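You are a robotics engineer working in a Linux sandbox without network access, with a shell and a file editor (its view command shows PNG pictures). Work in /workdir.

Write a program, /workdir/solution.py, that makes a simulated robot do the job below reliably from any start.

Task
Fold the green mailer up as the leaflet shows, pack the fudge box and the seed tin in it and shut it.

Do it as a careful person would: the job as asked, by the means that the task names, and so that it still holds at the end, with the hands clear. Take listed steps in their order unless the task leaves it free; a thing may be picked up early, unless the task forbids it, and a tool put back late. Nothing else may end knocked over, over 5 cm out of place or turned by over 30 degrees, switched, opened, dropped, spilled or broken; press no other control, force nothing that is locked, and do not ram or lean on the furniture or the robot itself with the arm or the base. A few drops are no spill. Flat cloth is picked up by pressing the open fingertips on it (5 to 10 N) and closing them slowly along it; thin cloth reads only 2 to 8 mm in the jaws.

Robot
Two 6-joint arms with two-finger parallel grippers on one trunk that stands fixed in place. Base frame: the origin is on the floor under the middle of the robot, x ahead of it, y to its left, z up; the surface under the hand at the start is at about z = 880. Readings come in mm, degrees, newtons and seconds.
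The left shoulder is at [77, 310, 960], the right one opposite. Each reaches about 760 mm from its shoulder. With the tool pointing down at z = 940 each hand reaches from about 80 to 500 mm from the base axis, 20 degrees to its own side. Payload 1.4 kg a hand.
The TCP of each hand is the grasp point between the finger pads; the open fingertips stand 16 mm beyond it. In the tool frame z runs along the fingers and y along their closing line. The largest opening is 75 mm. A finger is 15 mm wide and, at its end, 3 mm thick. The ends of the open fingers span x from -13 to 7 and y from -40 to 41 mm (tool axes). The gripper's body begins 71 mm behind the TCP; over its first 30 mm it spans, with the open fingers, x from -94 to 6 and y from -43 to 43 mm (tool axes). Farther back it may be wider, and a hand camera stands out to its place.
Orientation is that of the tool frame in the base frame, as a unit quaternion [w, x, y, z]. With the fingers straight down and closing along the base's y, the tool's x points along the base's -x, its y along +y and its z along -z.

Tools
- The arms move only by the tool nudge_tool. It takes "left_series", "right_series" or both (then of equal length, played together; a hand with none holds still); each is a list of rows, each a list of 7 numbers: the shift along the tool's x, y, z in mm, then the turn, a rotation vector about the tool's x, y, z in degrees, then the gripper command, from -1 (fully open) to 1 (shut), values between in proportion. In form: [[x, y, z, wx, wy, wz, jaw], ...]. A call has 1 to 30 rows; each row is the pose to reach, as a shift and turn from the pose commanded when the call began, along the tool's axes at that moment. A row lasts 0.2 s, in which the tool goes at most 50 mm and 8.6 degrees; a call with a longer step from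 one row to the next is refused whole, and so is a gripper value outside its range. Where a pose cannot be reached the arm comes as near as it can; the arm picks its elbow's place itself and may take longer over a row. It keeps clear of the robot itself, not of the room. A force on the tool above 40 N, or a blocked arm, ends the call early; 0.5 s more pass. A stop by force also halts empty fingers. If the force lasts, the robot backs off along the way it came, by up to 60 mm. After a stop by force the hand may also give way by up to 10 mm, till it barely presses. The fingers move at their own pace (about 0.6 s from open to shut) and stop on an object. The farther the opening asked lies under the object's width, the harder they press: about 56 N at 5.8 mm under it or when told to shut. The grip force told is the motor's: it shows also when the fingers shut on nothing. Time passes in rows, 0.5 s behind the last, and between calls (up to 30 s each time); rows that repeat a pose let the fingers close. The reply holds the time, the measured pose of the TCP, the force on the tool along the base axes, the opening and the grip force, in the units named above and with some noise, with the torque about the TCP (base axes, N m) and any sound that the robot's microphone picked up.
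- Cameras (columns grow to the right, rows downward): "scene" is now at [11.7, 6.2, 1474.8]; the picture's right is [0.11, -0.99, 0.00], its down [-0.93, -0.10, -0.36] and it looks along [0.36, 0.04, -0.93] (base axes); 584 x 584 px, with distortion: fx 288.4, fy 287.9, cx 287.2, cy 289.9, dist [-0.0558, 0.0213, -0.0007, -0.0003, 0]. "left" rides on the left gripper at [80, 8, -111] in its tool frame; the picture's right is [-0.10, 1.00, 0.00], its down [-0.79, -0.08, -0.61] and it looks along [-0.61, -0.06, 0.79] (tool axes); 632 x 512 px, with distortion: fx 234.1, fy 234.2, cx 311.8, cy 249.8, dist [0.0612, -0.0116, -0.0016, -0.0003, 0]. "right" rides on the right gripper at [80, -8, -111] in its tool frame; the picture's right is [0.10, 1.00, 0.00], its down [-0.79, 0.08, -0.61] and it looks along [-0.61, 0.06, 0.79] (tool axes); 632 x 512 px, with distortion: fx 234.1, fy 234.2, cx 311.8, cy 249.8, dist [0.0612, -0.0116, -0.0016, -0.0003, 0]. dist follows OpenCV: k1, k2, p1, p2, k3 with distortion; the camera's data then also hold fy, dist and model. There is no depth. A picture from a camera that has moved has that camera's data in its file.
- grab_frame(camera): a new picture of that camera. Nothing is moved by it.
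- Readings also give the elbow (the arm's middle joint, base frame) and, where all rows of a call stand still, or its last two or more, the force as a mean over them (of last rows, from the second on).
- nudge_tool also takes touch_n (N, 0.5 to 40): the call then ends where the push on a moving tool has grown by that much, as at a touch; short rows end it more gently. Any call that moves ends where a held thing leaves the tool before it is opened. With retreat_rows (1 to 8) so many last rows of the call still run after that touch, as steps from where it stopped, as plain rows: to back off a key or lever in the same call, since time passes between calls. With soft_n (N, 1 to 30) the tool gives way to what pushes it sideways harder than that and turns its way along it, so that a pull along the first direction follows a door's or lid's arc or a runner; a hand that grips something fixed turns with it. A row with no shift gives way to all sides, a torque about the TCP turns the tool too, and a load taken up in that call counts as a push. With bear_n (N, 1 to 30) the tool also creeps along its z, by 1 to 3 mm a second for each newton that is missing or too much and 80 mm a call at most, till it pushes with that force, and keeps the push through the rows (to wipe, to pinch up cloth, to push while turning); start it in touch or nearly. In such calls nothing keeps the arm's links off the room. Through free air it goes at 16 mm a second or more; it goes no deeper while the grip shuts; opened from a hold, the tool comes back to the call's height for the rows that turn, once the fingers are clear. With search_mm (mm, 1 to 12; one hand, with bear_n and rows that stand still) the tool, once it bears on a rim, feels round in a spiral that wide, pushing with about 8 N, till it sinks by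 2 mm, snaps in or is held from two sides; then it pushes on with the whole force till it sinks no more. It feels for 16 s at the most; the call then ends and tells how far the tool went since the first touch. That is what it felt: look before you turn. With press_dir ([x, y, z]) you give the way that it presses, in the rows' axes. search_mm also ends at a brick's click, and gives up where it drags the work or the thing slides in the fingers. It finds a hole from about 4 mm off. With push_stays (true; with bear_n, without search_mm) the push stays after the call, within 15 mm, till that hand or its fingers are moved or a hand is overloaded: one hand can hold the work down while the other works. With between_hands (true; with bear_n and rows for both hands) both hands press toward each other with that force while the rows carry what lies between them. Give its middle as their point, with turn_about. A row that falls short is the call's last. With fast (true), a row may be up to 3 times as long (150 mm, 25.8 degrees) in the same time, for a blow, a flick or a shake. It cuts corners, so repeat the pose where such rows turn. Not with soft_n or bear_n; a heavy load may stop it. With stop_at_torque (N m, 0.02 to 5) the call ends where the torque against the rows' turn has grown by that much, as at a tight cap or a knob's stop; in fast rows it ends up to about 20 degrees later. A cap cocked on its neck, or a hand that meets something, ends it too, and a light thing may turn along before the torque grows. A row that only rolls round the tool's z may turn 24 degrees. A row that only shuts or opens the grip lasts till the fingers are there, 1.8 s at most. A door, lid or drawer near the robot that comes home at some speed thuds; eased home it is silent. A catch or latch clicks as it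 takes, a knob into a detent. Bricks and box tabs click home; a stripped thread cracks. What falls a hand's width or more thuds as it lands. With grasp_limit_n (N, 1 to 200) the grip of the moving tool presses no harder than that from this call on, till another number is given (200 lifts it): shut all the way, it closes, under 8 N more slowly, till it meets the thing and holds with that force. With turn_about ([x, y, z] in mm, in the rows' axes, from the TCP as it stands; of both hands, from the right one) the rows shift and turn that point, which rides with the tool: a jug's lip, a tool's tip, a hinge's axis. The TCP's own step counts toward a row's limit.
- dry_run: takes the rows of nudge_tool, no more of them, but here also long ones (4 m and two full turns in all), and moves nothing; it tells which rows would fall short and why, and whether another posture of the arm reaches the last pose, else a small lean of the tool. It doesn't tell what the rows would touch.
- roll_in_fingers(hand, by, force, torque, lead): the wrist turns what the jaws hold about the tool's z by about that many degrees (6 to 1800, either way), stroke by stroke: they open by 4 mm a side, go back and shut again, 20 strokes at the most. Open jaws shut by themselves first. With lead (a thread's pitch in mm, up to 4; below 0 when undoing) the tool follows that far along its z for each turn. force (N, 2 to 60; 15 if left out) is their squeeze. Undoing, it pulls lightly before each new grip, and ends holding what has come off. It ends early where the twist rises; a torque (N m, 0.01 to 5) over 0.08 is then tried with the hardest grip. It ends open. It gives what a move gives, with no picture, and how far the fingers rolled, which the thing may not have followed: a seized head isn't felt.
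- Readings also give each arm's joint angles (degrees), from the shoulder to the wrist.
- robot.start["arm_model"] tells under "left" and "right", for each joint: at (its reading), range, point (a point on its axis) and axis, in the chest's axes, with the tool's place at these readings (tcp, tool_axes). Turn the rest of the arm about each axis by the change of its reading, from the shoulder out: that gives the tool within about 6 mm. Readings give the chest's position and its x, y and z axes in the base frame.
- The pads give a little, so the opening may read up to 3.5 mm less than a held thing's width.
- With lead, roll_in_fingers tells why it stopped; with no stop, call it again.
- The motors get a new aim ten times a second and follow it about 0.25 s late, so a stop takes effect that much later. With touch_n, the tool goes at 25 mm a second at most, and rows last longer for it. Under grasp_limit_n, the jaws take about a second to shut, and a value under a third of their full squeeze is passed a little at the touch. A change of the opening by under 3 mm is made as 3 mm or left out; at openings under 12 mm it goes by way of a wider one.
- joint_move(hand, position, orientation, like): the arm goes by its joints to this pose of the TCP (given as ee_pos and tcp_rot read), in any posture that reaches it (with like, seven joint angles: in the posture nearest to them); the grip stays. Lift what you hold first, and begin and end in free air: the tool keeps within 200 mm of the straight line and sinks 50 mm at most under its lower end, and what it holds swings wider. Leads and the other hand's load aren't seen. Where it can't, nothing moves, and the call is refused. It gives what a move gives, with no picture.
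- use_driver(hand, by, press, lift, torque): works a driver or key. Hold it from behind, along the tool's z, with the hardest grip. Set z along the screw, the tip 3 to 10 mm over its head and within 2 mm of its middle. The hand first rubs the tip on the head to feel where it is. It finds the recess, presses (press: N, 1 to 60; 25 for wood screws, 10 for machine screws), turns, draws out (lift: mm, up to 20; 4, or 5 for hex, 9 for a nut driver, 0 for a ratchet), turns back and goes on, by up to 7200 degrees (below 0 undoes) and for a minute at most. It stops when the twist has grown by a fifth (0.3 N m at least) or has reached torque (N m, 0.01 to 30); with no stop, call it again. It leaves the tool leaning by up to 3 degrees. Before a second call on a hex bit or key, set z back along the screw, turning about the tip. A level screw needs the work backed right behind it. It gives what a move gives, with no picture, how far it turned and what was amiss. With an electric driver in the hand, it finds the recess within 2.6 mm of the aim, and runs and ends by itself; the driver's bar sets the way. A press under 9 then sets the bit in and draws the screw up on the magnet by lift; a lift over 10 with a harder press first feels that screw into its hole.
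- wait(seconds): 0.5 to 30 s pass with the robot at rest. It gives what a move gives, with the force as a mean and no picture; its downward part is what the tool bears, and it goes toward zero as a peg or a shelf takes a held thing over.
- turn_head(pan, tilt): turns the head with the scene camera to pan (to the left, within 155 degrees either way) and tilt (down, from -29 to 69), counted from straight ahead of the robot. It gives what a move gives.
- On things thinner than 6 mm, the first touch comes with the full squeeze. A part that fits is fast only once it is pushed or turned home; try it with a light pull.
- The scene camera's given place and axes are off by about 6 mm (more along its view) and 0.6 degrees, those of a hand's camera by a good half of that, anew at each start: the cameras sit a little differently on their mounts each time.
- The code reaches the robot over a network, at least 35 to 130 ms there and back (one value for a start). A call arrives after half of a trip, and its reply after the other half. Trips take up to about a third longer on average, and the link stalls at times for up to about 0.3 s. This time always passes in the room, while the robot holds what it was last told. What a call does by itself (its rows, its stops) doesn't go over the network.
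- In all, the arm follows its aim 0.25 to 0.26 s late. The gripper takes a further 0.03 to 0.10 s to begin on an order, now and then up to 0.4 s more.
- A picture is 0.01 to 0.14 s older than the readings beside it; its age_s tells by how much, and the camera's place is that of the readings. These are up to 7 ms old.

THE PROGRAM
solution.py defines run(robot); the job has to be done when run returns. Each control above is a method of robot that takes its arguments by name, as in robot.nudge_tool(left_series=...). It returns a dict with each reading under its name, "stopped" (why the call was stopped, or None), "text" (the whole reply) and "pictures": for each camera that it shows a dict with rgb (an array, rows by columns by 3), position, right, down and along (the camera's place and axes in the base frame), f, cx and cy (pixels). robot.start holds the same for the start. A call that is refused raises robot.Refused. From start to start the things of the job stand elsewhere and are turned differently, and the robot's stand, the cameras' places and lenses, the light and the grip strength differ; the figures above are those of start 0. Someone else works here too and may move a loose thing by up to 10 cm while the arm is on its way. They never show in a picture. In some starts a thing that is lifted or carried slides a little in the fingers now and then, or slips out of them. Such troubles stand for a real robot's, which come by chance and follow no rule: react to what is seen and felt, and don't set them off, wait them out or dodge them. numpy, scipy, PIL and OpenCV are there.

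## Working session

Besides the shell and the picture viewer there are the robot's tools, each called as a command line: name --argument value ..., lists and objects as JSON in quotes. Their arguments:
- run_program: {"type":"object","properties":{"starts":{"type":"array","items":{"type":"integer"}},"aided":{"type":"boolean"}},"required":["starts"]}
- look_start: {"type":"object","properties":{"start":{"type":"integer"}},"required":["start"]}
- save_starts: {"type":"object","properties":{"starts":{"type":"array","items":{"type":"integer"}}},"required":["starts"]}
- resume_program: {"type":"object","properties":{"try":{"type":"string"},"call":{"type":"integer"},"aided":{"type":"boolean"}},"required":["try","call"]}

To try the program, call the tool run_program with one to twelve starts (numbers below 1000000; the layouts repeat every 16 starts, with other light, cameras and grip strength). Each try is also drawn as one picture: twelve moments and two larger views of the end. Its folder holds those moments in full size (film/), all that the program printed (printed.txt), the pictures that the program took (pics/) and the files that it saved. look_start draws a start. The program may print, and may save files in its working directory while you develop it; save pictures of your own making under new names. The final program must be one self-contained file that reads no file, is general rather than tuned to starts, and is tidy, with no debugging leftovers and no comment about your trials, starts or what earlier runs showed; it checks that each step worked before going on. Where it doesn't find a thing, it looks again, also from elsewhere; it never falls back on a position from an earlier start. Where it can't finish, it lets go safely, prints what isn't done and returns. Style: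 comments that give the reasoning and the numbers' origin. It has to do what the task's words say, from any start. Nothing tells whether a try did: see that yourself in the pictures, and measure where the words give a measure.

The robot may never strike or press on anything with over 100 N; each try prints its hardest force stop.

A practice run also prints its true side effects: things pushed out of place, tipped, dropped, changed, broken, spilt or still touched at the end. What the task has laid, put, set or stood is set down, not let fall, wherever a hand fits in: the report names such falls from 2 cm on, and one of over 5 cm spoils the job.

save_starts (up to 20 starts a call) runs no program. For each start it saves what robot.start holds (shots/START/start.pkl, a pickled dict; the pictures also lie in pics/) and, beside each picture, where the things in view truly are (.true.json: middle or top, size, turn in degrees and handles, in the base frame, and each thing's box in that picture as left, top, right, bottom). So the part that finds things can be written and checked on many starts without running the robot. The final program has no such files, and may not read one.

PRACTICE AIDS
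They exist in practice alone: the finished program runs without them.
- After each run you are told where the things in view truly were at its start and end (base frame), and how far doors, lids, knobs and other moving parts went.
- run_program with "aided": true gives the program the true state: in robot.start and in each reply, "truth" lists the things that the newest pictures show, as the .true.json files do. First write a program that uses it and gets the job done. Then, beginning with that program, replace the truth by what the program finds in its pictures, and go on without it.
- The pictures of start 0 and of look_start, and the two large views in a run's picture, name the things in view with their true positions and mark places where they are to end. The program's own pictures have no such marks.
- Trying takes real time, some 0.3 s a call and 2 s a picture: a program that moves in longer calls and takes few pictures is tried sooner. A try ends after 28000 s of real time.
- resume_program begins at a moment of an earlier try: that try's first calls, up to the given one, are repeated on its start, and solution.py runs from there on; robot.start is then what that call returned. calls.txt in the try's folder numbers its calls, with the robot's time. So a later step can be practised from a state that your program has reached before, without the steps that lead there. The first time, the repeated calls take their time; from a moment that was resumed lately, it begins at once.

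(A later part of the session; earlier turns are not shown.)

```bash
cd /workdir; sed -n 268,470p src/f_job.py
```

```text
        def hold(how, pitch, gap=46, against=0):
            # Nearly in line with the push, or that would spin the blank round the holding finger.
            arm, u, *_, (lean, yaw) = how
            point = np.array([40 - u, 86 - gap * (pitch > 0), CARD - 1.5])
            return self.on_one_finger(self.other(arm), point, np.sign(pitch), gap, (lean, 180, yaw),
                                      pitch, (0, -against, -22))

        def stances(how):
            pairs = [((36,), 8), ((68, 7), 3), ((155,), 3), ((0, 0, 8, 3), -12, 0, 2),
                     ((33, 10, 0, 0, 66.5), -5, 0)]
            return [{how[0]: on_arc(how, *at), self.other(how[0]): hold(how, *held)}
                    for at, *held in pairs]

        def check_edge():
            # Without the card before it, the finger would run some 30 mm past its aim.
            if self.lag(arm) @ self.box.pose[:3, 1] > 20:
                raise Trouble('the finger has slipped off the edge')

        start = self.fold('front')
        flat = start < 8
        if flat:
            self.push_blank()
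        how = self.choose([(arm, u, posture, pitch, held) for pitch, posture, u, arm, held in product(
            (6, 14), [(28, 180), (40, 180), (45, 180), (14, 0)], (40, 85), self.arms[::-1],
            product((40, 45), (0, -10, 20)))], stances)
        arm, holder = how[0], self.other(how[0])
        stand, start = ((-5, 0), 0) if flat else ((8, 46), start)
        self.approach({holder: lambda: hold(how, *stand).withdrawn(0, 45),
                       arm: lambda: on_arc(how, start, 0, off=8, drop=-45)})
        # Folded far over, the wall presses its ears on the side panels, which bends them back.
        self.expect({'base': 8, 'back': 8, 'front': 85, 'left front ear': -16, 'right front ear': -16})
        self.move({holder: [hold(how, *stand).withdrawn(0, 3), hold(how, *stand)]})
        # The card is 3 mm thick, so the finger must come along the table, which it feels for.
        drop = self.feel_table(arm, on_arc(how, 0, 0, off=8)) if flat else 0
        self.move({arm: [on_arc(how, start, 0, 8, drop), on_arc(how, start, 0, -4, drop)]}, step=8)
        if flat:
            self.move({arm: [on_arc(how, 0, drop=drop + depth) for depth in (1, 1, 4)],
                       holder: [hold(how, *stand, 4)]}, step=12, hold=1)
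            check_edge()
            self.move({arm: [on_arc(how, angle, drop=drop, hinge=66.5) for angle in range(3, 34, 3)]},
                      hold=6)
            check_edge()
            self.move({arm: [on_arc(how, *at, hinge=66.5) for at in ((22, 7), (12, 3), (10, 0, 9))]
                       + [on_arc(how, 3, 0, 8, drop), on_arc(how, 3, 0, -4, drop)]})
            self.move({arm: [on_arc(how, 3, drop=drop)]}, step=12)
            self.move({holder: [hold(how, -12, gap, 2) for gap in (0, 15, 30, 46)]}, hold=1)
            self.move({holder: [hold(how, 8, against=2)]}, swing=5)
        if start < 38:
            self.move({arm: [on_arc(how, angle, np.interp(angle, [35, 55], [10, 7]), drop=drop)
                             for angle in np.arange(start + 3, 42, 5)]})
        self.move({arm: [on_arc(how, angle, np.interp(angle, [110, 155], [7, 11]))
                         for angle in np.linspace(max(start, 40), 140, 13)[1:]],
                   holder: [hold(how, 3)]}, step=14)
        # The push now runs along the stiff fingers, so the last degrees are taken one by one.
        for angle in (145, 150, 155):
            if self.reply[arm.name + '_force'][2] < 17:
                self.move({arm: [on_arc(how, angle, 11)]})
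        self.move({arm: [arm.aim]}, hold=12)
        self.move({arm: [on_arc(how, angle, 0) for angle in (140, 120, 100, 85, 70)]
                   + [on_arc(how, 70, 0, drop=-40)]}, step=25)
        self.move({holder: [hold(how, 3).withdrawn(0, 50)]})

    def raise_back(self, held_at, top, hold):
        """The right hand presses on the mailer held_at mm from its middle, so that the bend in the
        back crease lifts the lid off the table. One left finger goes under it from the side, swings
        lid and back wall over to the angle top and stays there for hold rows."""
        left, right = self.left, self.right

        def under_lid(angle, force=1.5, u=90, lid=None):
            # The pad lies only 25 degrees off the lid, or it would wedge the wing up instead. The
            # hand rolls with the lid, which keeps the other finger off it.
            axes = (turn(Z, angle / 9 - 30) @ turn(V, -25) @ turn(U, 0.62 * angle)
                    @ np.column_stack([-V, Z, -U]))
            # The lid's own crease gives by about a tenth of the wall's angle.
            frame = folded('lid', {'back': angle, 'lid': angle / 10 if lid is None else lid})
            point = apply(frame, (u, 222, -np.interp(angle, [0, 30], [-5, 3])))
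            return self.aim(left, point + OPEN / 2 * axes[:, 1], axes, OPEN, force * frame[:3, 2])

        def press():
            # 24 N hold some 10 N sideways by friction.
            return self.aim(right, (held_at, -32, CARD + 2), leaning(30, 0, -110), 0, -24 * Z)

        self.slide(360, 130)
        start, rest = max(self.fold('back') - 12, 0), top / 2
        self.approach({right: lambda: press().withdrawn(0, 75),
                       left: lambda: under_lid(start, 0, 180).withdrawn(0, 35)})
        self.expect({'base': 0, 'back': rest, 'lid': 2, 'left wing': 15})
        self.move({right: [press().withdrawn(0, 4), press()]}, step=25)
        self.move({left: [under_lid(start, 0, 175), under_lid(start, 0)]
                   + [under_lid(angle) for angle in np.linspace(start, top, 9)[1:]]},
                  step=25, hold=hold)
        back = [under_lid(angle, 0, lid=2) for angle in np.linspace(top, rest - 10, 5)[1:]]
        self.move({left: back + [back[-1].withdrawn(90)]}, step=30)
        self.move({right: [press().withdrawn(0, 75)]}, step=30)

    # ------------------------------------------------------------------------------ ears and sides

    def ears_in(self, arm):
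        return min(self.fold(f'{arm.name} {wall} ear') for wall in ('back', 'front')) > 62

    def fold_ears(self, arm):
        """Sweep the two ears on this hand's side in to 165 degrees, which leaves about 85."""
        # The mailer lies nearer the left arm, so the wrists need different postures.
        postures = {self.left: [(30, 22, -15), (35, 0, -15)],
                    self.right: [(45, 25, 150), (40, 0, 195)]}[arm]
        back_axes, front_axes = (leaning(*posture) for posture in postures)
        self.approach({arm: lambda: self.aim(arm, (215, 30, 65), back_axes)})
        for wall, sign, axes in (('back', 1, back_axes), ('front', -1, front_axes)):
            def behind(angle, force=0, radius=50):
                name = f'right {wall} ear'
                return self.push(arm, name, {name: angle}, (105 + radius, 86 * sign), axes, force)

            start = min(self.fold(f'{arm.name} {wall} ear'), 0) - 16
            self.expect({f'{arm.name} {wall} ear': 85})
            self.move({arm: [behind(start, radius=88), behind(start)]
                       + [behind(angle, 1 + angle / 160) for angle in range(5, 166, 20)]},
                      step=45, swing=8, hold=7)
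            self.move({arm: [behind(angle) for angle in (135, 105, 75)]
                       + [self.aim(arm, (190, -20, 45), front_axes)]}, step=45, swing=8)

    def fold_left_ears(self):
        self.hold_front(self.right, self.free_way(390, 130))
        self.fold_ears(self.left)
        self.release(self.right)

    def fold_right_ears(self):
        self.hold_front(self.left)
        self.fold_ears(self.right)
        self.release(self.left)

    def at_side(self, arm, u, z, lean, gap=0, force=(0, 0)):
        """An aim in the cross-section of a side wall, with the jaws closing in that plane. The
        gripper's body points toward the lid, so it is tilted away from it."""
        return self.aim(arm, (u, -20, z), turn(V, lean) @ leaning(0, 18, -90), gap,
                        (force[0], 0, force[1]))

    def astride_side(self, arm, inner, outer, force):
        """The same, given by the places (u, z) of the two fingertips."""
        du, dz = np.subtract(outer, inner)
        return self.at_side(arm, *np.add(inner, outer) / 2, np.degrees(np.arctan2(-dz, du)),
                            np.hypot(du, dz), force)

    def raise_side(self, arm, grip, roll, pitch, height):
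        """The other hand tips the mailer by its grip; a finger goes under the side at this height
        and stands it up, and the jaws take it between them."""
        holder = self.other(arm)
        self.approach({arm: lambda: self.at_side(arm, 268, height + 35, 52)})
        self.move({arm: [self.at_side(arm, 265, height, 52)],
                   holder: [self.tilted(holder, grip, roll, pitch)]}, step=30, hold=1)
        self.move({arm: [self.at_side(arm, 222, height, 52)]})
        arc = [self.at_side(arm, 108.4 + 112 * cosd(angle) + 4 * sind(angle),
                            1.5 + 112 * sind(angle) - 4 * cosd(angle), 52 - max(angle - 70, 0) / 4,
                            force=(-sind(angle), cosd(angle)))
               for angle in (12 + height / 3, 28, 42, 56, 70, 85, 98)]
        self.expect({f'{arm.name} outer wall': 90, f'{arm.name} wall top': 28,
                     f'{arm.name} inner wall': 15})
        self.move({arm: arc, holder: [self.tilted(holder, grip, 0, pitch).pressing(-8 * Z)]}, step=30)
        self.move({arm: [self.astride_side(arm, (73, 100), (118, 56), (-1.5, -1))],
                   holder: [self.tilted(holder, grip, 0, -0.4 * pitch).pressing(-5 * Z)]}, step=12)

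    def roll_over(self, arm):
        """The outer finger backs the wall, the inner one rolls its top over the ears. Squeezed at
        its foot, the inner wall's tabs click into the slots of the base."""
        self.expect({f'{arm.name} {name}': angle for name, angle in (
            ('front ear', 90), ('back ear', 90), ('wall top', 81), ('inner wall', 99))})
        self.expect({'front': 89.5, 'back': 89.5})
        self.move({arm: [self.astride_side(arm, (58, 76), (111, 43), (0, -2)),
                         self.astride_side(arm, (55, 58), (111, 33), (0, -2))]}, step=16)
        self.move({arm: [self.astride_side(arm, (57, 38), (111, 22), (0, -1)),
                         self.astride_side(arm, (72, 17), (111, 13), (0, 0))]}, step=16)
        for u in (102, 103, 104):
            self.move({arm: [self.at_side(arm, u - 3, 10, -2, 30)]}, step=16, hold=1)
            self.move({arm: [self.at_side(arm, u, 10, 0)]}, hold=3)
            # Outer wall, ear and inner wall lie within 9.5 mm once the tabs are over their slots.
            if self.width(arm) < 12:
                break
        self.move({arm: [self.at_side(arm, 105, 11, 0)] * 2
                   + [self.at_side(arm, 105, 9, 0, force=(0, -11))]}, step=6, hold=1, grasp_limit_n=7)
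        self.move({arm: [self.at_side(arm, 105, 8, 0, 30), self.at_side(arm, 105, 25, 0, 30)]},
                  step=10, hold=1, grasp_limit_n=200)

    def side_locked(self, arm):
        angles = [self.fold(f'{arm.name} {name}') for name in ('outer wall', 'wall top', 'inner wall')]
        return angles[0] > 82 and sum(angles) > 255

    def lock_right_side(self):
        """The back wall still leans out and holds its ear too high for the side to roll over it.
        So the left hand pulls it upright by the other ear."""
        left, right = self.left, self.right

        def on_ear(wall):
            frame = folded('right back ear', {'back': wall, 'right back ear': self.fold('left back ear')})
            return self.aim(left, apply(frame, (149, 110.5, CARD / 2)),
                            frame[:3, :3] @ turn(Z, -38) @ turn(U, 90))

        self.raise_side(right, self.hold_front(left), 11.5, 10, 30)
        self.release(left)
        self.approach({left: lambda: on_ear(self.fold('back')).withdrawn(55).opened(35)})
        self.pinch(left, on_ear(self.fold('back')))
        self.move({left: [on_ear(90), on_ear(91).pressing(-6 * Z)]}, step=8, swing=5, hold=1)
        self.expect({'back': 90})
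        self.look()
```

```bash
cd /workdir; wc -l src/*.py; cat src/a_geometry.py src/b_arm.py src/c_mailer.py
```

```text
  112 src/a_geometry.py
  155 src/b_arm.py
  101 src/c_mailer.py
  289 src/d_vision.py
  186 src/e_motion.py
  761 src/f_job.py
 1604 total
"""Fold the green roll-end mailer, pack the fudge box and the seed tin in it, and shut it.

The order is the leaflet's: front and back wall up, the four ears in, each side rolled over its
ears until the tabs click, the goods in, wings and tuck flap in, lid down.

The flat blank, whose shape is known, first serves to calibrate the arms and cameras. From then
on its outline is fitted in the pictures before every step (where does it lie?) and after it (did
the fold take?). Creases keep only about 55 % of a bend, so most are folded well past their goal.

Units are mm, degrees and N. A pose is a 4 x 4 matrix. The box frame has its origin on the table
under the middle of the base, u to the right, v toward the lid and z up.
"""
import re
from itertools import product
from typing import NamedTuple

import cv2
import numpy as np
from scipy.ndimage import gaussian_filter, map_coordinates
from scipy.optimize import least_squares
from scipy.spatial import cKDTree
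from scipy.spatial.transform import Rotation


class Trouble(Exception):
    """A step cannot be done, or did not work although it was repeated."""


# ---------------------------------------------------------------------------------- geometry

U, V, Z = np.eye(3)


def sind(angle):
    return np.sin(np.radians(angle))


def cosd(angle):
    return np.cos(np.radians(angle))


def pose(rotation, position):
    T = np.eye(4)
    T[:3, :3], T[:3, 3] = rotation, position
    return T


def shift(vector):
    return pose(np.eye(3), vector)


def turn(axis, angle):
    """Rotation matrix about a unit axis."""
    x, y, z = axis
    K = np.array([[0, -z, y], [z, 0, -x], [-y, x, 0]])
    return np.eye(3) + sind(angle) * K + (1 - cosd(angle)) * K @ K


def about(point, axis, angle):
    """The motion that turns about the line through a point."""
    R = turn(axis, angle)
    return pose(R, point - R @ point)


def inv(T):
    return pose(T[:3, :3].T, -T[:3, :3].T @ T[:3, 3])


def apply(T, points):
    return np.asarray(points, float) @ T[:3, :3].T + T[:3, 3]


def to_six(T):
    """A pose as shift and rotation vector, the form of a row of nudge_tool."""
    return np.concatenate([T[:3, 3], Rotation.from_matrix(T[:3, :3]).as_rotvec(degrees=True)])


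def from_six(six):
    return pose(Rotation.from_rotvec(six[3:], degrees=True).as_matrix(), six[:3])


def apart(A, B):
    """Distance and angle between two poses."""
    return np.linalg.norm(to_six(inv(A) @ B).reshape(2, 3), axis=1)


def between(A, B, share):
    return A @ from_six(share * to_six(inv(A) @ B))


def level(x, y, z, yaw):
    return pose(turn(Z, yaw), [x, y, z])


def yaw_of(T):
    return np.degrees(np.arctan2(T[1, 0], T[0, 0]))


def leaning(inward, backward, azimuth):
    """Axes of the right tool in the box frame. The fingers point down, tilted toward the box's
    middle and toward the lid. The camera rides inward (azimuth 0), in front (-90) or outward."""
    across = np.cross(-Z, [-sind(inward) / cosd(inward), sind(backward) / cosd(backward), -1])
    slope = np.linalg.norm(across)
    tilt = turn(across / (slope + 1e-12), np.degrees(np.arctan(slope)))
    return tilt @ turn(Z, -azimuth) @ turn(V, 180)


def to_block(points, low, high):
    """Distance of points from a block that is square to the axes."""
    return np.linalg.norm(np.maximum(np.maximum(low - points, points - high), 0), axis=-1)


# -------------------------------------------------------------------------------------- arms

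TIP = 16  # the fingertips stand this far beyond the TCP
OPEN = 75


class Aim(NamedTuple):
    """Where a hand is truly to be, its opening and the force that it is to exert."""
    pose: np.ndarray
    gap: float
    force: np.ndarray = np.zeros(3)

    def moved(self, motion):
        return self._replace(pose=motion @ self.pose)

    def withdrawn(self, back, up=0):
        """Drawn back along the fingers and lifted, pressing on nothing."""
        return Aim(shift(up * Z) @ self.pose @ shift(-back * Z), self.gap)

    def opened(self, gap):
        return self._replace(gap=gap)

    def pressing(self, force):
        return self._replace(force=np.asarray(force, float))


class Arm:
    """Kinematics of one arm, and the difference between where it is read and where it is."""

    # Joints of the left arm at the angles HOME, and their ranges, from the robot's arm model.
    HOME = np.array([0, 0, 90, 0, 90, 0])
    POINTS = np.array([[60, 300, 919.1], [80, 300, 960], [80, 300, 1224],
                       [325, 300, 1284], [399, 300, 1284], [434.3, 300, 1284]])
    AXES = np.array([[0, 0, -1], [0, 1, 0], [0, 1, 0], [0, 1, 0], [0, 0, 1], [-1, 0, 0]])
    LOW = np.array([-148, -88, 2, -88, 2, -118])
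    HIGH = np.array([173, 118, 175, 88, 178, 118])
    # N m per radian, from how far the hand stays behind its command under a known push.
    STIFFNESS = np.array([330, 330, 190, 20, 13, 10])
    # Sag that the motors do not see, in degrees per metre of the hand's lever. This and the tilt
    # of the mount in placed() belong to the arm's build and were measured with its camera.
    SAG = np.array([0, 1.14, 0.65, 4.5, 6.46, 0])
    # Usual size of what calibrate() finds: offsets of the six joints, a shift of the whole arm,
    # and the shift and turn of the camera on its mount.
    SPREAD = np.array([.6, .4, .5, 2.5, 1.3, 1.9, 2.5, 1.5, 1, 2, 2, 3.2, .25, .25, .2])

    def __init__(self, name, start):
        self.name = name
        self.side = 1 if name == 'left' else -1
        self.errors = np.zeros(15)
        self.command = self.read(start)
        self.mount = inv(self.command) @ camera_pose(start['pictures'][name])
        self.aim = Aim(self.true_pose(self.command), OPEN)
        self.adrift = True  # command is a reading, which is some mm off what the robot holds

    def read(self, reply):
        w, x, y, z = reply[self.name + '_tcp_rot']
        return pose(Rotation.from_quat([x, y, z, w]).as_matrix(), reply[self.name + '_ee_pos'])

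    def chain(self, angles):
        """Tool poses, joint points and joint axes for rows of joint angles."""
        angles = np.atleast_2d(angles) - self.HOME
        T = np.tile(np.eye(4), (len(angles), 1, 1))
        points, axes = [], []
        for point, axis, q in zip(self.POINTS * [1, self.side, 1],
                                  self.AXES * [self.side, 1, self.side], angles.T):
            points.append(T[:, :3, :3] @ point + T[:, :3, 3])
            axes.append(T[:, :3, :3] @ axis)
            joint = np.tile(np.eye(4), (len(angles), 1, 1))
            joint[:, :3, :3] = Rotation.from_rotvec(np.outer(q, axis), degrees=True).as_matrix()
            joint[:, :3, 3] = point - joint[:, :3, :3] @ point
            T = T @ joint
        tool = pose(turn(V, 90), [565.3, 300 * self.side, 1240])
        return T @ tool, np.stack(points, 1), np.stack(axes, 1)

    def solve(self, T):
        """Joint angles for a tool pose, and the degrees left to the nearest limit (< 0: none)."""
        x, z = T[:3, 0], T[:3, 2]
        wrist = T[:3, 3] - 44 * x - 166.3 * z - [60, 300 * self.side, 960]
        heading = np.arctan2(wrist[1], wrist[0])
        ahead = np.array([np.cos(heading), np.sin(heading), 0])
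        across = np.array([-ahead[1], ahead[0], 0])
        # Joints 2 to 4 are parallel: a two-link arm in the upright plane through the wrist.
        pitch = np.arctan2(-z[2], z @ ahead)
        out = np.hypot(wrist[0], wrist[1]) - 20 - 74 * np.cos(pitch)
        up = wrist[2] + 74 * np.sin(pitch)
        upper, fore, reach = 264, np.hypot(245, 60), np.hypot(out, up)
        bend = np.arccos(np.clip((reach**2 - upper**2 - fore**2) / (2 * upper * fore), -1, 1))
        q2 = np.arctan2(out, up) - np.arctan2(fore * np.sin(bend), upper + fore * np.cos(bend))
        q3 = bend + np.arctan2(60, 245)
        q4 = (pitch - q2 - q3 + 1.5 * np.pi) % (2 * np.pi) - np.pi
        q5 = np.pi / 2 + self.side * np.arcsin(np.clip(z @ across, -1, 1))
        x0 = -ahead * np.sin(pitch) - Z * np.cos(pitch)
        roll = np.arctan2(-T[:3, 1] @ x0, x @ x0)
        q = np.degrees([-self.side * heading, q2, q3, q4, q5, -self.side * roll])
        return q, min((q - self.LOW).min(), (self.HIGH - q).min(), (upper + fore - reach) / 1.5)

    def torques(self, q, point, force):
        """Joint torques (N m) of a force at a point that is given in the tool frame."""
        (T,), (points,), (axes,) = self.chain(q)
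        return np.cross(axes, apply(T, point) - points) @ force / 1000

    def offsets(self, q):
        return self.errors[:6] + self.SAG * self.torques(q, [-44, 0, -110], -Z)

    def placed(self):
        """Where the arm as a whole truly stands. The joint offsets are made up for at one
        posture, hand down in front of the shoulder, so the tool is read rightly there."""
        posture = np.array([0, 20, 80, 80, 90, 0])
        read, true = self.chain([posture, posture + self.errors[:6]])[0][:, :3, 3]
        return shift(self.errors[6:9] + [-0.5, 0, 2.8] + read - true) @ about(read, V, -1.13)

    def true_pose(self, read):
        q = self.solve(read)[0]
        return self.placed() @ self.chain(q + self.offsets(q))[0][0]

    def true_camera(self, read_camera):
        return self.true_pose(read_camera @ inv(self.mount)) @ self.mount @ from_six(self.errors[9:])

    def angles_for(self, aim):
        """The joint angles to command, and the degrees left to a limit. The joints are soft, so
        a force is had by aiming past the spot."""
        q, margin = self.solve(inv(self.placed()) @ aim.pose)
        q += np.degrees(self.torques(q, TIP * Z, aim.force) / self.STIFFNESS) - self.offsets(q)
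        return q, min(margin, (q - self.LOW).min(), (self.HIGH - q).min())

    def command_for(self, aim):
        q, margin = self.angles_for(aim)
        if margin < -1:
            raise Trouble(f'the {self.name} hand cannot reach')
        return self.chain(q)[0][0]

    def balls(self, angles, gap, load=()):
        """Centres (for each row of angles) and radii of balls that cover hand and forearm."""
        fingers = [(x, side * (gap / 2 + half), z, half + 5) for side in (-1, 1)
                   for x, z, half in ((-1, 10, 2), (-4, -6, 4), (-9, -24, 8), (-16, -46, 12))]
        rack = [(x, y, -84, 19) for x in (-79, -56, -32, -9) for y in (-29, 0, 29)]
        rest = [(-44, 0, -115, 33), (-44, 0, -145, 33), (10, 0, -135, 12), (45, 0, -135, 14),
                (87, 8 * self.side, -121, 24)]
        hand = np.array(fingers + rack + rest + list(load), float)
        T, joints, _ = self.chain(angles)
        on_hand = hand[:, :3] @ T[:, :3, :3].transpose(0, 2, 1) + T[:, None, :3, 3]
        on_arm = [joints[:, 4]] + [joints[:, 3] + t * (joints[:, 2] - joints[:, 3])
                                   for t in (0, .2, .4, .6, .8)]
        return (np.concatenate([on_hand, np.stack(on_arm, 1)], 1),
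                np.concatenate([hand[:, 3], [40, 45, 38, 38, 38, 38]]))


def self_clearance(centres, radii, other):
    """Room of each ball beyond the 38 mm that the robot keeps from its own shoulder plate and
    from the balls of its other arm."""
    to_plate = to_block(centres, np.array([-81, -420, 873]), np.array([145, 420, 893]))
    to_other = np.linalg.norm(centres[..., None, :] - other[0], axis=-1) - other[1]
    return np.minimum(to_plate, to_other.min(-1)) - radii - 38


# ------------------------------------------------------------------------------------ mailer

CARD = 2.9  # thickness


class Panel:
    """One stiff piece of the blank: the crease that joins it to its parent, and its outline."""

    def __init__(self, parent, hinge, axis, outline):
        self.parent, self.hinge, self.axis = parent, np.array([*hinge, CARD / 2]), axis
        corners = np.array(outline, np.float32)
        if cv2.contourArea(corners, oriented=True) < 0:
            corners = corners[::-1].copy()
        rim, along = [], []
        for a, b in zip(corners, np.roll(corners, -1, axis=0)):
            length = np.linalg.norm(b - a)
            count = int(length / 6) + 1
            rim += [a + (b - a) * (k + 0.5) / count for k in range(count)]
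            along += [(b - a) / length] * count
        (u0, v0), (u1, v1) = corners.min(0), corners.max(0)
        grid = [p for p in product(np.arange(u0 + 4, u1, 9), np.arange(v0 + 4, v1, 9))
                if cv2.pointPolygonTest(corners, (float(p[0]), float(p[1])), False) > 0]
        self.corners, self.rim, self.cloud = (
            np.insert(np.array(p, float), 2, CARD / 2, axis=1) for p in (corners, rim, rim + grid))
        self.along = np.insert(np.array(along, float), 2, 0, axis=1)


def die_cut():
    """The panels as they lie flat, measured in hand-camera pictures. Parents come first."""
    def whole(half):
        return half + [(-u, v) for u, v in half[::-1]]

    notch = [(4, -120.8), (9, -124.8), (11, -131)]
    panels = {
        # While the back wall is bent but little, the lid outweighs the base and tips it up.
        'base': Panel(None, (0, 66.5), -U, whole([(108.4, -66.5), (108.4, 66.5)])),
        'front': Panel('base', (0, -66.5), -U, whole(notch + [(105, -131), (105, -66.5)])),
        'back': Panel('base', (0, 66.5), U, whole([(105, 66.5), (105, 131.5)])),
        'lid': Panel('back', (0, 131.5), U, whole([(97.3, 131.5), (97.3, 261.5)])),
        'flap': Panel('lid', (0, 261.5), U,
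                      whole([(91.7, 261.5), (91.7, 301), (86, 315), (71, 322)]))}
    for side, sign in (('left', -1), ('right', 1)):
        for name, parent, outline in (
                ('front ear', 'front',
                 [(105, -129.3), (143, -126.3), (167, -112.7), (167, -69.7), (105, -69.7)]),
                ('back ear', 'back',
                 [(105, 69.7), (167, 69.7), (167, 113), (143, 126.7), (105, 129.6)]),
                ('outer wall', 'base',
                 [(108.4, -67.6), (173.4, -67.6), (173.4, 67.6), (108.4, 67.6)]),
                ('wall top', side + ' outer wall',
                 [(173.4, -63.3), (180, -63.3), (180, 63.3), (173.4, 63.3)]),
                ('inner wall', side + ' wall top',
                 [(180, -63), (243.2, -60.4), (243.2, 60.4), (180, 63)]),
                ('wing', 'lid', [(97.3, 135.3), (112, 139.7), (125.2, 149.7), (136, 162.5),
                                 (152.5, 189.5), (152.5, 236.7), (97.3, 255.6)])):
            panels[f'{side} {name}'] = Panel(parent, (sign * outline[0][0], 0), -sign * V,
                                             [(sign * u, v) for u, v in outline])
    return panels


PANELS = die_cut()


def folded(name, folds):
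    """The motion that takes a panel from the flat blank to where these fold angles put it."""
    if name is None:
        return np.eye(4)
    panel = PANELS[name]
    return folded(panel.parent, folds) @ about(panel.hinge, panel.axis, folds.get(name, 0))


class Box(NamedTuple):
    """The mailer's pose on the table and the angle of each crease (0: flat)."""
    pose: np.ndarray
    folds: dict

    def frames(self):
        frames = {None: self.pose}
        for name, panel in PANELS.items():
            frames[name] = frames[panel.parent] @ about(panel.hinge, panel.axis,
                                                        self.folds.get(name, 0))
        return [frames[name] for name in PANELS]

    def cloud(self):
        return np.vstack([apply(F, p.cloud) for F, p in zip(self.frames(), PANELS.values())])

    def bent(self, folds):
        return Box(self.pose, {**self.folds, **folds})

    def slid(self, du, dv, angle):
        return Box(self.pose @ level(du, dv, 0, angle), self.folds)

    def aim(self, arm, tip, axes, gap=0, force=(0, 0, 0)):
        """An aim from the point between the fingertips, the tool's axes and a force in the box
        frame. They are written for the right hand and mirrored for the left one."""
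        mirror = np.array([-arm.side, 1, 1])
        axes = mirror[:, None] * axes * [1, -arm.side, 1]
        return Aim(self.pose @ pose(axes, mirror * tip - TIP * axes[:, 2]), gap,
                   self.pose[:3, :3] @ (mirror * force))
```

```bash
cd /workdir; cat src/d_vision.py
```

```text
# ------------------------------------------------------------------------------------ vision

# (G - R) / (G + R + 20) is about 0.2 on the card, -0.14 on the wood and 0 on the grey robot,
# in light and in shade. An edge between card and wood is therefore never the robot's.
GREEN, WOOD = 0.08, -0.045


def camera_pose(picture):
    axes = np.array([picture['right'], picture['down'], picture['along']], float).T
    return pose(Rotation.from_matrix(axes).as_matrix(), picture['position'])


class View:
    """A picture and the pose of the camera that took it."""

    def __init__(self, picture):
        self.rgb = picture['rgb'].astype(np.float32)
        self.pose = camera_pose(picture)
        self.focal = np.array([picture['f'], picture['fy']])
        self.centre = np.array([picture['cx'], picture['cy']])
        self.lens = picture['dist']
        red, green, blue = np.moveaxis(self.rgb, 2, 0)
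        self.green = gaussian_filter((green - red) / (green + red + 20), 0.6)
        # The goods are told by comparing with the wood, which takes out light and colour cast. The
        # cream box has 2.4 times its blue (the board 1.2), the tin 1.4 to 3 times its yellowness.
        wood, yellow = self.green < WOOD, (green - blue) / (green + blue + 20)
        self.goods = {'fudge box': blue > 1.6 * np.median(blue[wood]),
                      'seed tin': (yellow > 1.3 * np.median(yellow[wood])) & (self.green < 0.03)}
        self.wood = wood & ~np.any(list(self.goods.values()), axis=0)
        self.votes = (self.green > GREEN).astype(np.float32) - (self.green < WOOD)

    def project(self, points, camera=None):
        c = apply(inv(self.pose if camera is None else camera), points)
        depth = np.maximum(c[..., 2], 20)
        x, y = c[..., 0] / depth, c[..., 1] / depth
        k1, k2, p1, p2, k3 = self.lens
        r2 = np.minimum(x * x + y * y, 4)  # the polynomial folds back outside the picture
        radial = 1 + r2 * (k1 + r2 * (k2 + r2 * k3))
        return self.centre + self.focal * np.stack(
            [x * radial + 2 * p1 * x * y + p2 * (r2 + 2 * x * x),
             y * radial + p1 * (r2 + 2 * y * y) + 2 * p2 * x * y], -1)

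    def from_above(self, image, centre, cell, count):
        """An image of this view as it falls on the level plane through centre (rows along y)."""
        steps = np.arange(-count, count + 1) * cell
        x, y = np.meshgrid(steps, steps)
        pixels = self.project(centre + np.stack([x, y, 0 * x], -1)).astype(np.float32)
        return cv2.remap(image, pixels[..., 0], pixels[..., 1], cv2.INTER_LINEAR)

    def mask(self, box):
        mask = np.zeros(self.green.shape, np.uint8)
        for frame, panel in zip(box.frames(), PANELS.values()):
            rim = self.project(apply(frame, panel.rim))
            cv2.fillPoly(mask, [np.round(rim * 8).astype(np.int32)], 1, shift=3)
        return mask

    def agreement(self, box):
        """Green pixels less wood pixels inside the box's outline, as square mm at its distance."""
        scale = np.linalg.norm(box.pose[:3, 3] - self.pose[:3, 3]) / self.focal[0]
        return float(self.votes[self.mask(box) > 0].sum()) * scale**2

    def outline(self, box, reach):
        """Match the box's outline with steps from green to wood within reach pixels of it.
        Returns, for each match, its panel, its point on it, the pixel and the normal there."""
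        rows = []
        for k, (frame, panel) in enumerate(zip(box.frames(), PANELS.values())):
            # Cut edges are brown, so the green ends at the rim of the face that the camera sees.
            facing = np.sign(apply(inv(frame), self.pose[:3, 3])[2] - CARD / 2)
            rim = panel.rim + facing * CARD / 2 * Z
            pixel = self.project(apply(frame, rim))
            along = self.project(apply(frame, rim + panel.along)) - pixel
            normal = facing * along[:, ::-1] * [-1, 1]
            normal /= np.linalg.norm(normal, axis=1, keepdims=True) + 1e-9
            ahead = apply(inv(self.pose) @ frame, rim)[:, 2] > 40
            rows.append(np.column_stack([np.full(len(rim), k), rim, pixel, normal])[ahead])
        rows = np.vstack(rows)

        def scan(image, rows, steps, **options):
            at = rows[:, None, 4:6] + rows[:, None, 6:] * steps[:, None]
            return map_coordinates(image, [at[..., 1], at[..., 0]], **options)

        covered = scan(self.mask(box), rows, np.array([-3, 2.5, 4.5]), order=0, cval=2)
        rows = rows[(covered == [1, 0, 0]).all(1)]
        steps = np.arange(-reach - 3, reach + 3.1, 0.5)
        g = scan(self.green, rows, steps, order=1)
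        is_edge = (g[:, :-12] > GREEN) & (np.minimum(g[:, 12:], g[:, 9:-3]) < WOOD)
        drop, steps = (g[:, 4:-8] - g[:, 8:-4]) * is_edge, steps[6:-6]
        best = (drop * (1 - 0.3 * np.abs(steps) / reach)).argmax(1)
        # The middle of the drop, to a fraction of a pixel.
        weight = np.maximum(drop - drop[np.arange(len(rows)), best, None] / 2, 0)
        weight *= np.abs(steps - steps[best, None]) < 2
        found = (drop.max(1) > 0.05) & (best > 0) & (best < len(steps) - 1)
        rows, weight = rows[found], weight[found]
        pixel = rows[:, 4:6] + rows[:, 6:] * (weight @ steps / weight.sum(1))[:, None]
        return rows[:, 0].astype(int), rows[:, 1:4], pixel, rows[:, 6:]


def search(view, votes, start, faces, half, angles, cell):
    """Slide a thing from the pose start by up to half mm and turn it by each angle, for the best
    match of its faces with the votes (1 on it, -1 beside it). Returns score and pose."""
    eye, centre = view.pose[:3, 3], start[:3, 3]
    size, extra = int(1.2 * np.abs(np.vstack(faces)).max() / cell) + 8, int(half / cell)
    seen = view.from_above(votes, centre, cell, size + extra)
    best = (-1, start)
    for angle in angles:
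        trial = start @ level(0, 0, 0, angle)
        shape = np.zeros((2 * size + 1,) * 2, np.uint8)
        for face in faces:
            rays = apply(trial, face) - eye
            cast = eye + rays * (centre[2] - eye[2]) / rays[:, 2:] - centre
            cv2.fillPoly(shape, [np.round((cast[:, :2] / cell + size) * 8).astype(np.int32)], 1,
                         shift=3)
        template = 2 * shape.astype(np.float32) - cv2.dilate(shape, np.ones((11, 11)))
        scores = cv2.matchTemplate(seen, template, cv2.TM_CCORR) / np.abs(template).sum()
        _, score, _, (i, j) = cv2.minMaxLoc(scores)
        if score > best[0]:
            best = (score, shift([(i - extra) * cell, (j - extra) * cell, 0]) @ trial)
    return best


def search_box(view, box, half, angles, cell=5):
    faces = [apply(folded(name, box.folds), panel.corners) for name, panel in PANELS.items()]
    score, found = search(view, view.votes, box.pose, faces, half, angles, cell)
    return score, Box(found, box.folds)


def fit_box(views, box, slide, bends, slack, reaches=(12, 8, 5, 3, 3)):
    """Fit the box's outline to the views. slide (mm, mm, degrees), bends (degrees, by crease) and
    slack (mm, degrees) say how far box, creases and cameras may be from where they are thought
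    to be. The views' poses are corrected in place. Returns the box, the number of matches and the
    covariance of the last camera's pose."""
    names = list(bends)
    spread = np.concatenate([slide, list(bends.values()), np.tile(np.repeat(slack, 3), len(views))])
    cameras = [view.pose for view in views]
    x = np.zeros(len(spread))

    def unpack(x):
        p = x * spread
        folds = {name: box.folds.get(name, 0) + d for name, d in zip(names, p[3:])}
        nudges = p[3 + len(names):].reshape(-1, 6)
        return box.slid(*p[:3]).bent(folds), [C @ from_six(d) for C, d in zip(cameras, nudges)]

    def misses(x):
        trial, poses = unpack(x)
        frames = np.array(trial.frames())
        out = []
        for view, camera, (panel, point, pixel, normal) in zip(views, poses, matches):
            points = np.einsum('nij,nj->ni', frames[panel, :3, :3], point) + frames[panel, :3, 3]
            out.append(((view.project(points, camera) - pixel) * normal).sum(1))
        return np.concatenate(out)

    fitted = box
    for reach in reaches:
        matches = [view.outline(fitted, reach) for view in views]
        miss = misses(x)
        slopes = np.column_stack([(misses(x + 1e-3 * e) - miss) / 1e-3 for e in np.eye(len(x))])
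        step = np.zeros(len(x))
        for _ in range(6):
            # Neighbouring matches err together, so each counts as good to 1.5 pixels only.
            weight = 1 / (1 + ((miss + slopes @ step) / (reach / 4))**2) / 1.5**2
            information = (slopes.T * weight) @ slopes + np.eye(len(x))
            step = -np.linalg.solve(information, (slopes.T * weight) @ miss + x)
        x += step
        fitted, poses = unpack(x)
        for view, camera in zip(views, poses):
            view.pose = camera
    covariance = np.linalg.inv(information) * np.outer(spread, spread)
    return fitted, int((np.abs(misses(x)) < 1.5).sum()), covariance[-6:, -6:]


def track(views, box, expected):
    """The box as the views (the scene's first) show it now. expected names the creases that were
    worked on, with the angle that each should have."""
    def agreement(trial):
        return sum(view.agreement(trial) for view in views)

    before, box = box, box.bent(expected)
    # It normally moves by a few mm, but someone may have pushed it by up to 100 mm.
    here = search_box(views[0], box, 5, [0])[0]
    score, found = search_box(views[0], box, 120, np.arange(-24, 25, 4))
    if score > here + 0.06:
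        box = found
    for name, goal in expected.items():
        # Try every angle that the crease can have been left at; where the pictures are silent,
        # 3 square mm a degree decide for the expected one.
        low, high = sorted([before.folds.get(name, 0), goal])
        angles = np.arange(low - 6, high + 19, 4)
        scores = [agreement(box.bent({name: a})) - 3 * abs(a - goal) for a in angles]
        box = box.bent({name: angles[np.argmax(scores)]})
    bends = {name: 8 if name in expected else 2.5 for name in PANELS}
    if box.folds.get('base', 0) < 3:
        box = box.bent({'base': 0})
        del bends['base']
    return fit_box(views, box, (8, 8, 3), bends, (1, 0.15))[0]


GOODS = {'fudge box': np.array([105, 50, 20]), 'seed tin': np.array([80, 52, 19])}
BOARD = 9  # height of the board that the goods lie on
SQUARE = np.array([(1, 1), (-1, 1), (-1, -1), (1, -1)])


def find_good(view, name, near, half):
    """The pose of a good's middle, at the height of the pose near and within half mm of it."""
    own = view.goods[name].astype(np.uint8)
    # The print on the lids is some 4 mm wide; fill it in.
    blot = int(6 * view.focal[0] / np.linalg.norm(near[:3, 3] - view.pose[:3, 3])) // 2 * 2 + 3
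    votes = 2 * cv2.morphologyEx(own, cv2.MORPH_CLOSE, np.ones((blot, blot))).astype(np.float32) - 1
    faces = [np.insert(SQUARE, axis, end, axis=1) * GOODS[name] / 2
             for axis in range(3) for end in (-1, 1)]
    rough = search(view, votes, near, faces, half, np.arange(-90, 90, 10), 4)[1]
    score, found = search(view, votes, rough, faces, 9, np.arange(-9, 10, 1.5), 1.5)
    return found if score > 0.5 else None


class Table:
    """Where the table top is bare or lies under the mailer, as the scene camera shows it."""

    CELL, COUNT = 4, 180

    def __init__(self, view, box):
        self.centre = box.pose[:3, 3]
        bare = view.from_above(view.wood | view.mask(box), self.centre, self.CELL, self.COUNT)
        # Knots in the wood and blurred edges are narrower than any thing.
        bare = cv2.morphologyEx(bare, cv2.MORPH_CLOSE, np.ones((5, 5)))
        # The robot's shoulder plate hides what is nearer than x = 225. Nothing stands there.
        bare[:, :self.COUNT + int((225 - self.centre[0]) / self.CELL)] = 1
        self.map = cv2.distanceTransform(bare, cv2.DIST_L2, 5) * self.CELL

    def room(self, points):
        """The least distance from these points to another thing or to the table's edge."""
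        cells = (points - self.centre)[:, 1::-1] / self.CELL + self.COUNT
        return map_coordinates(self.map, cells.T, order=1).min()


FINGERTIPS = np.array([[5.9, -39.4, 15], [5.9, 39.4, 15]])  # the open tips as the camera sees them


def find_fingertips(views, mount):
    """Pixels of the two tips: what stays grey in all views while the table behind it changes."""
    colour = np.mean([np.abs(view.rgb[..., 1] - view.rgb[..., 0]) for view in views], 0)
    tips = []
    for guess in views[0].project(FINGERTIPS, mount):
        left, top = np.round(guess).astype(int) - 16
        patch = cv2.resize(colour[top:top + 33, left:left + 33], None, fx=4, fy=4)
        grey = patch < np.percentile(patch, [5, 70]).mean()
        labels = cv2.connectedComponents(grey.astype(np.uint8))[1]
        ys, xs = np.nonzero(labels == np.bincount(labels[grey]).argmax())
        tips.append([left + (xs[ys < ys.min() + 8].mean() + 0.5) / 4 - 0.5,
                     top + ys.min() / 4 - 0.5])
    return np.array(tips)


def calibrate(shots, box):
    """Find each arm's errors from its camera's views of the flat blank and of its own fingertips.
    shots maps an arm to its views. Returns the blank as both arms together place it."""
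    sightings, tips = [], {}
    for arm, views in shots.items():
        tips[arm] = find_fingertips(views, arm.mount)
        for view in views:
            read = view.pose
            found = search_box(view, box, 70, np.arange(-8, 9, 2), cell=4)[1]
            view.pose = box.pose @ inv(found.pose) @ read
            _, count, covariance = fit_box([view], box, (0, 0, 0), {}, (15, 4), (14, 8, 4, 3, 3))
            if count > 90:
                # No arm model is better than about 0.5 mm and 0.1 degrees.
                covariance += np.diag(np.repeat([0.5, 0.1], 3)**2)
                weight = np.linalg.cholesky(np.linalg.inv(covariance)).T
                sightings.append((arm, read, inv(view.pose) @ box.pose, weight))
        if sum(sighting[0] is arm for sighting in sightings) < 2:
            raise Trouble(f'the {arm.name} camera does not see the blank well enough')

    def misses(x):
        out = [x]
        for arm, errors in zip(shots, x[4:].reshape(-1, 15)):
            arm.errors = errors * arm.SPREAD
            seen = shots[arm][0].project(FINGERTIPS, arm.mount @ from_six(arm.errors[9:]))
            out.append((seen - tips[arm]).ravel() / 0.5)
        for arm, read, blank_in_camera, weight in sightings:
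            out.append(weight @ to_six(blank_in_camera @ inv(blank(x)) @ arm.true_camera(read)))
        return np.concatenate(out)

    def blank(x):
        return box.pose @ level(*x[:4] * [30, 30, 30, 5])

    x = least_squares(misses, np.zeros(4 + 15 * len(shots)), loss='soft_l1', f_scale=2).x
    misses(x)  # leaves the best errors in the arms
    return Box(blank(x), {})
```

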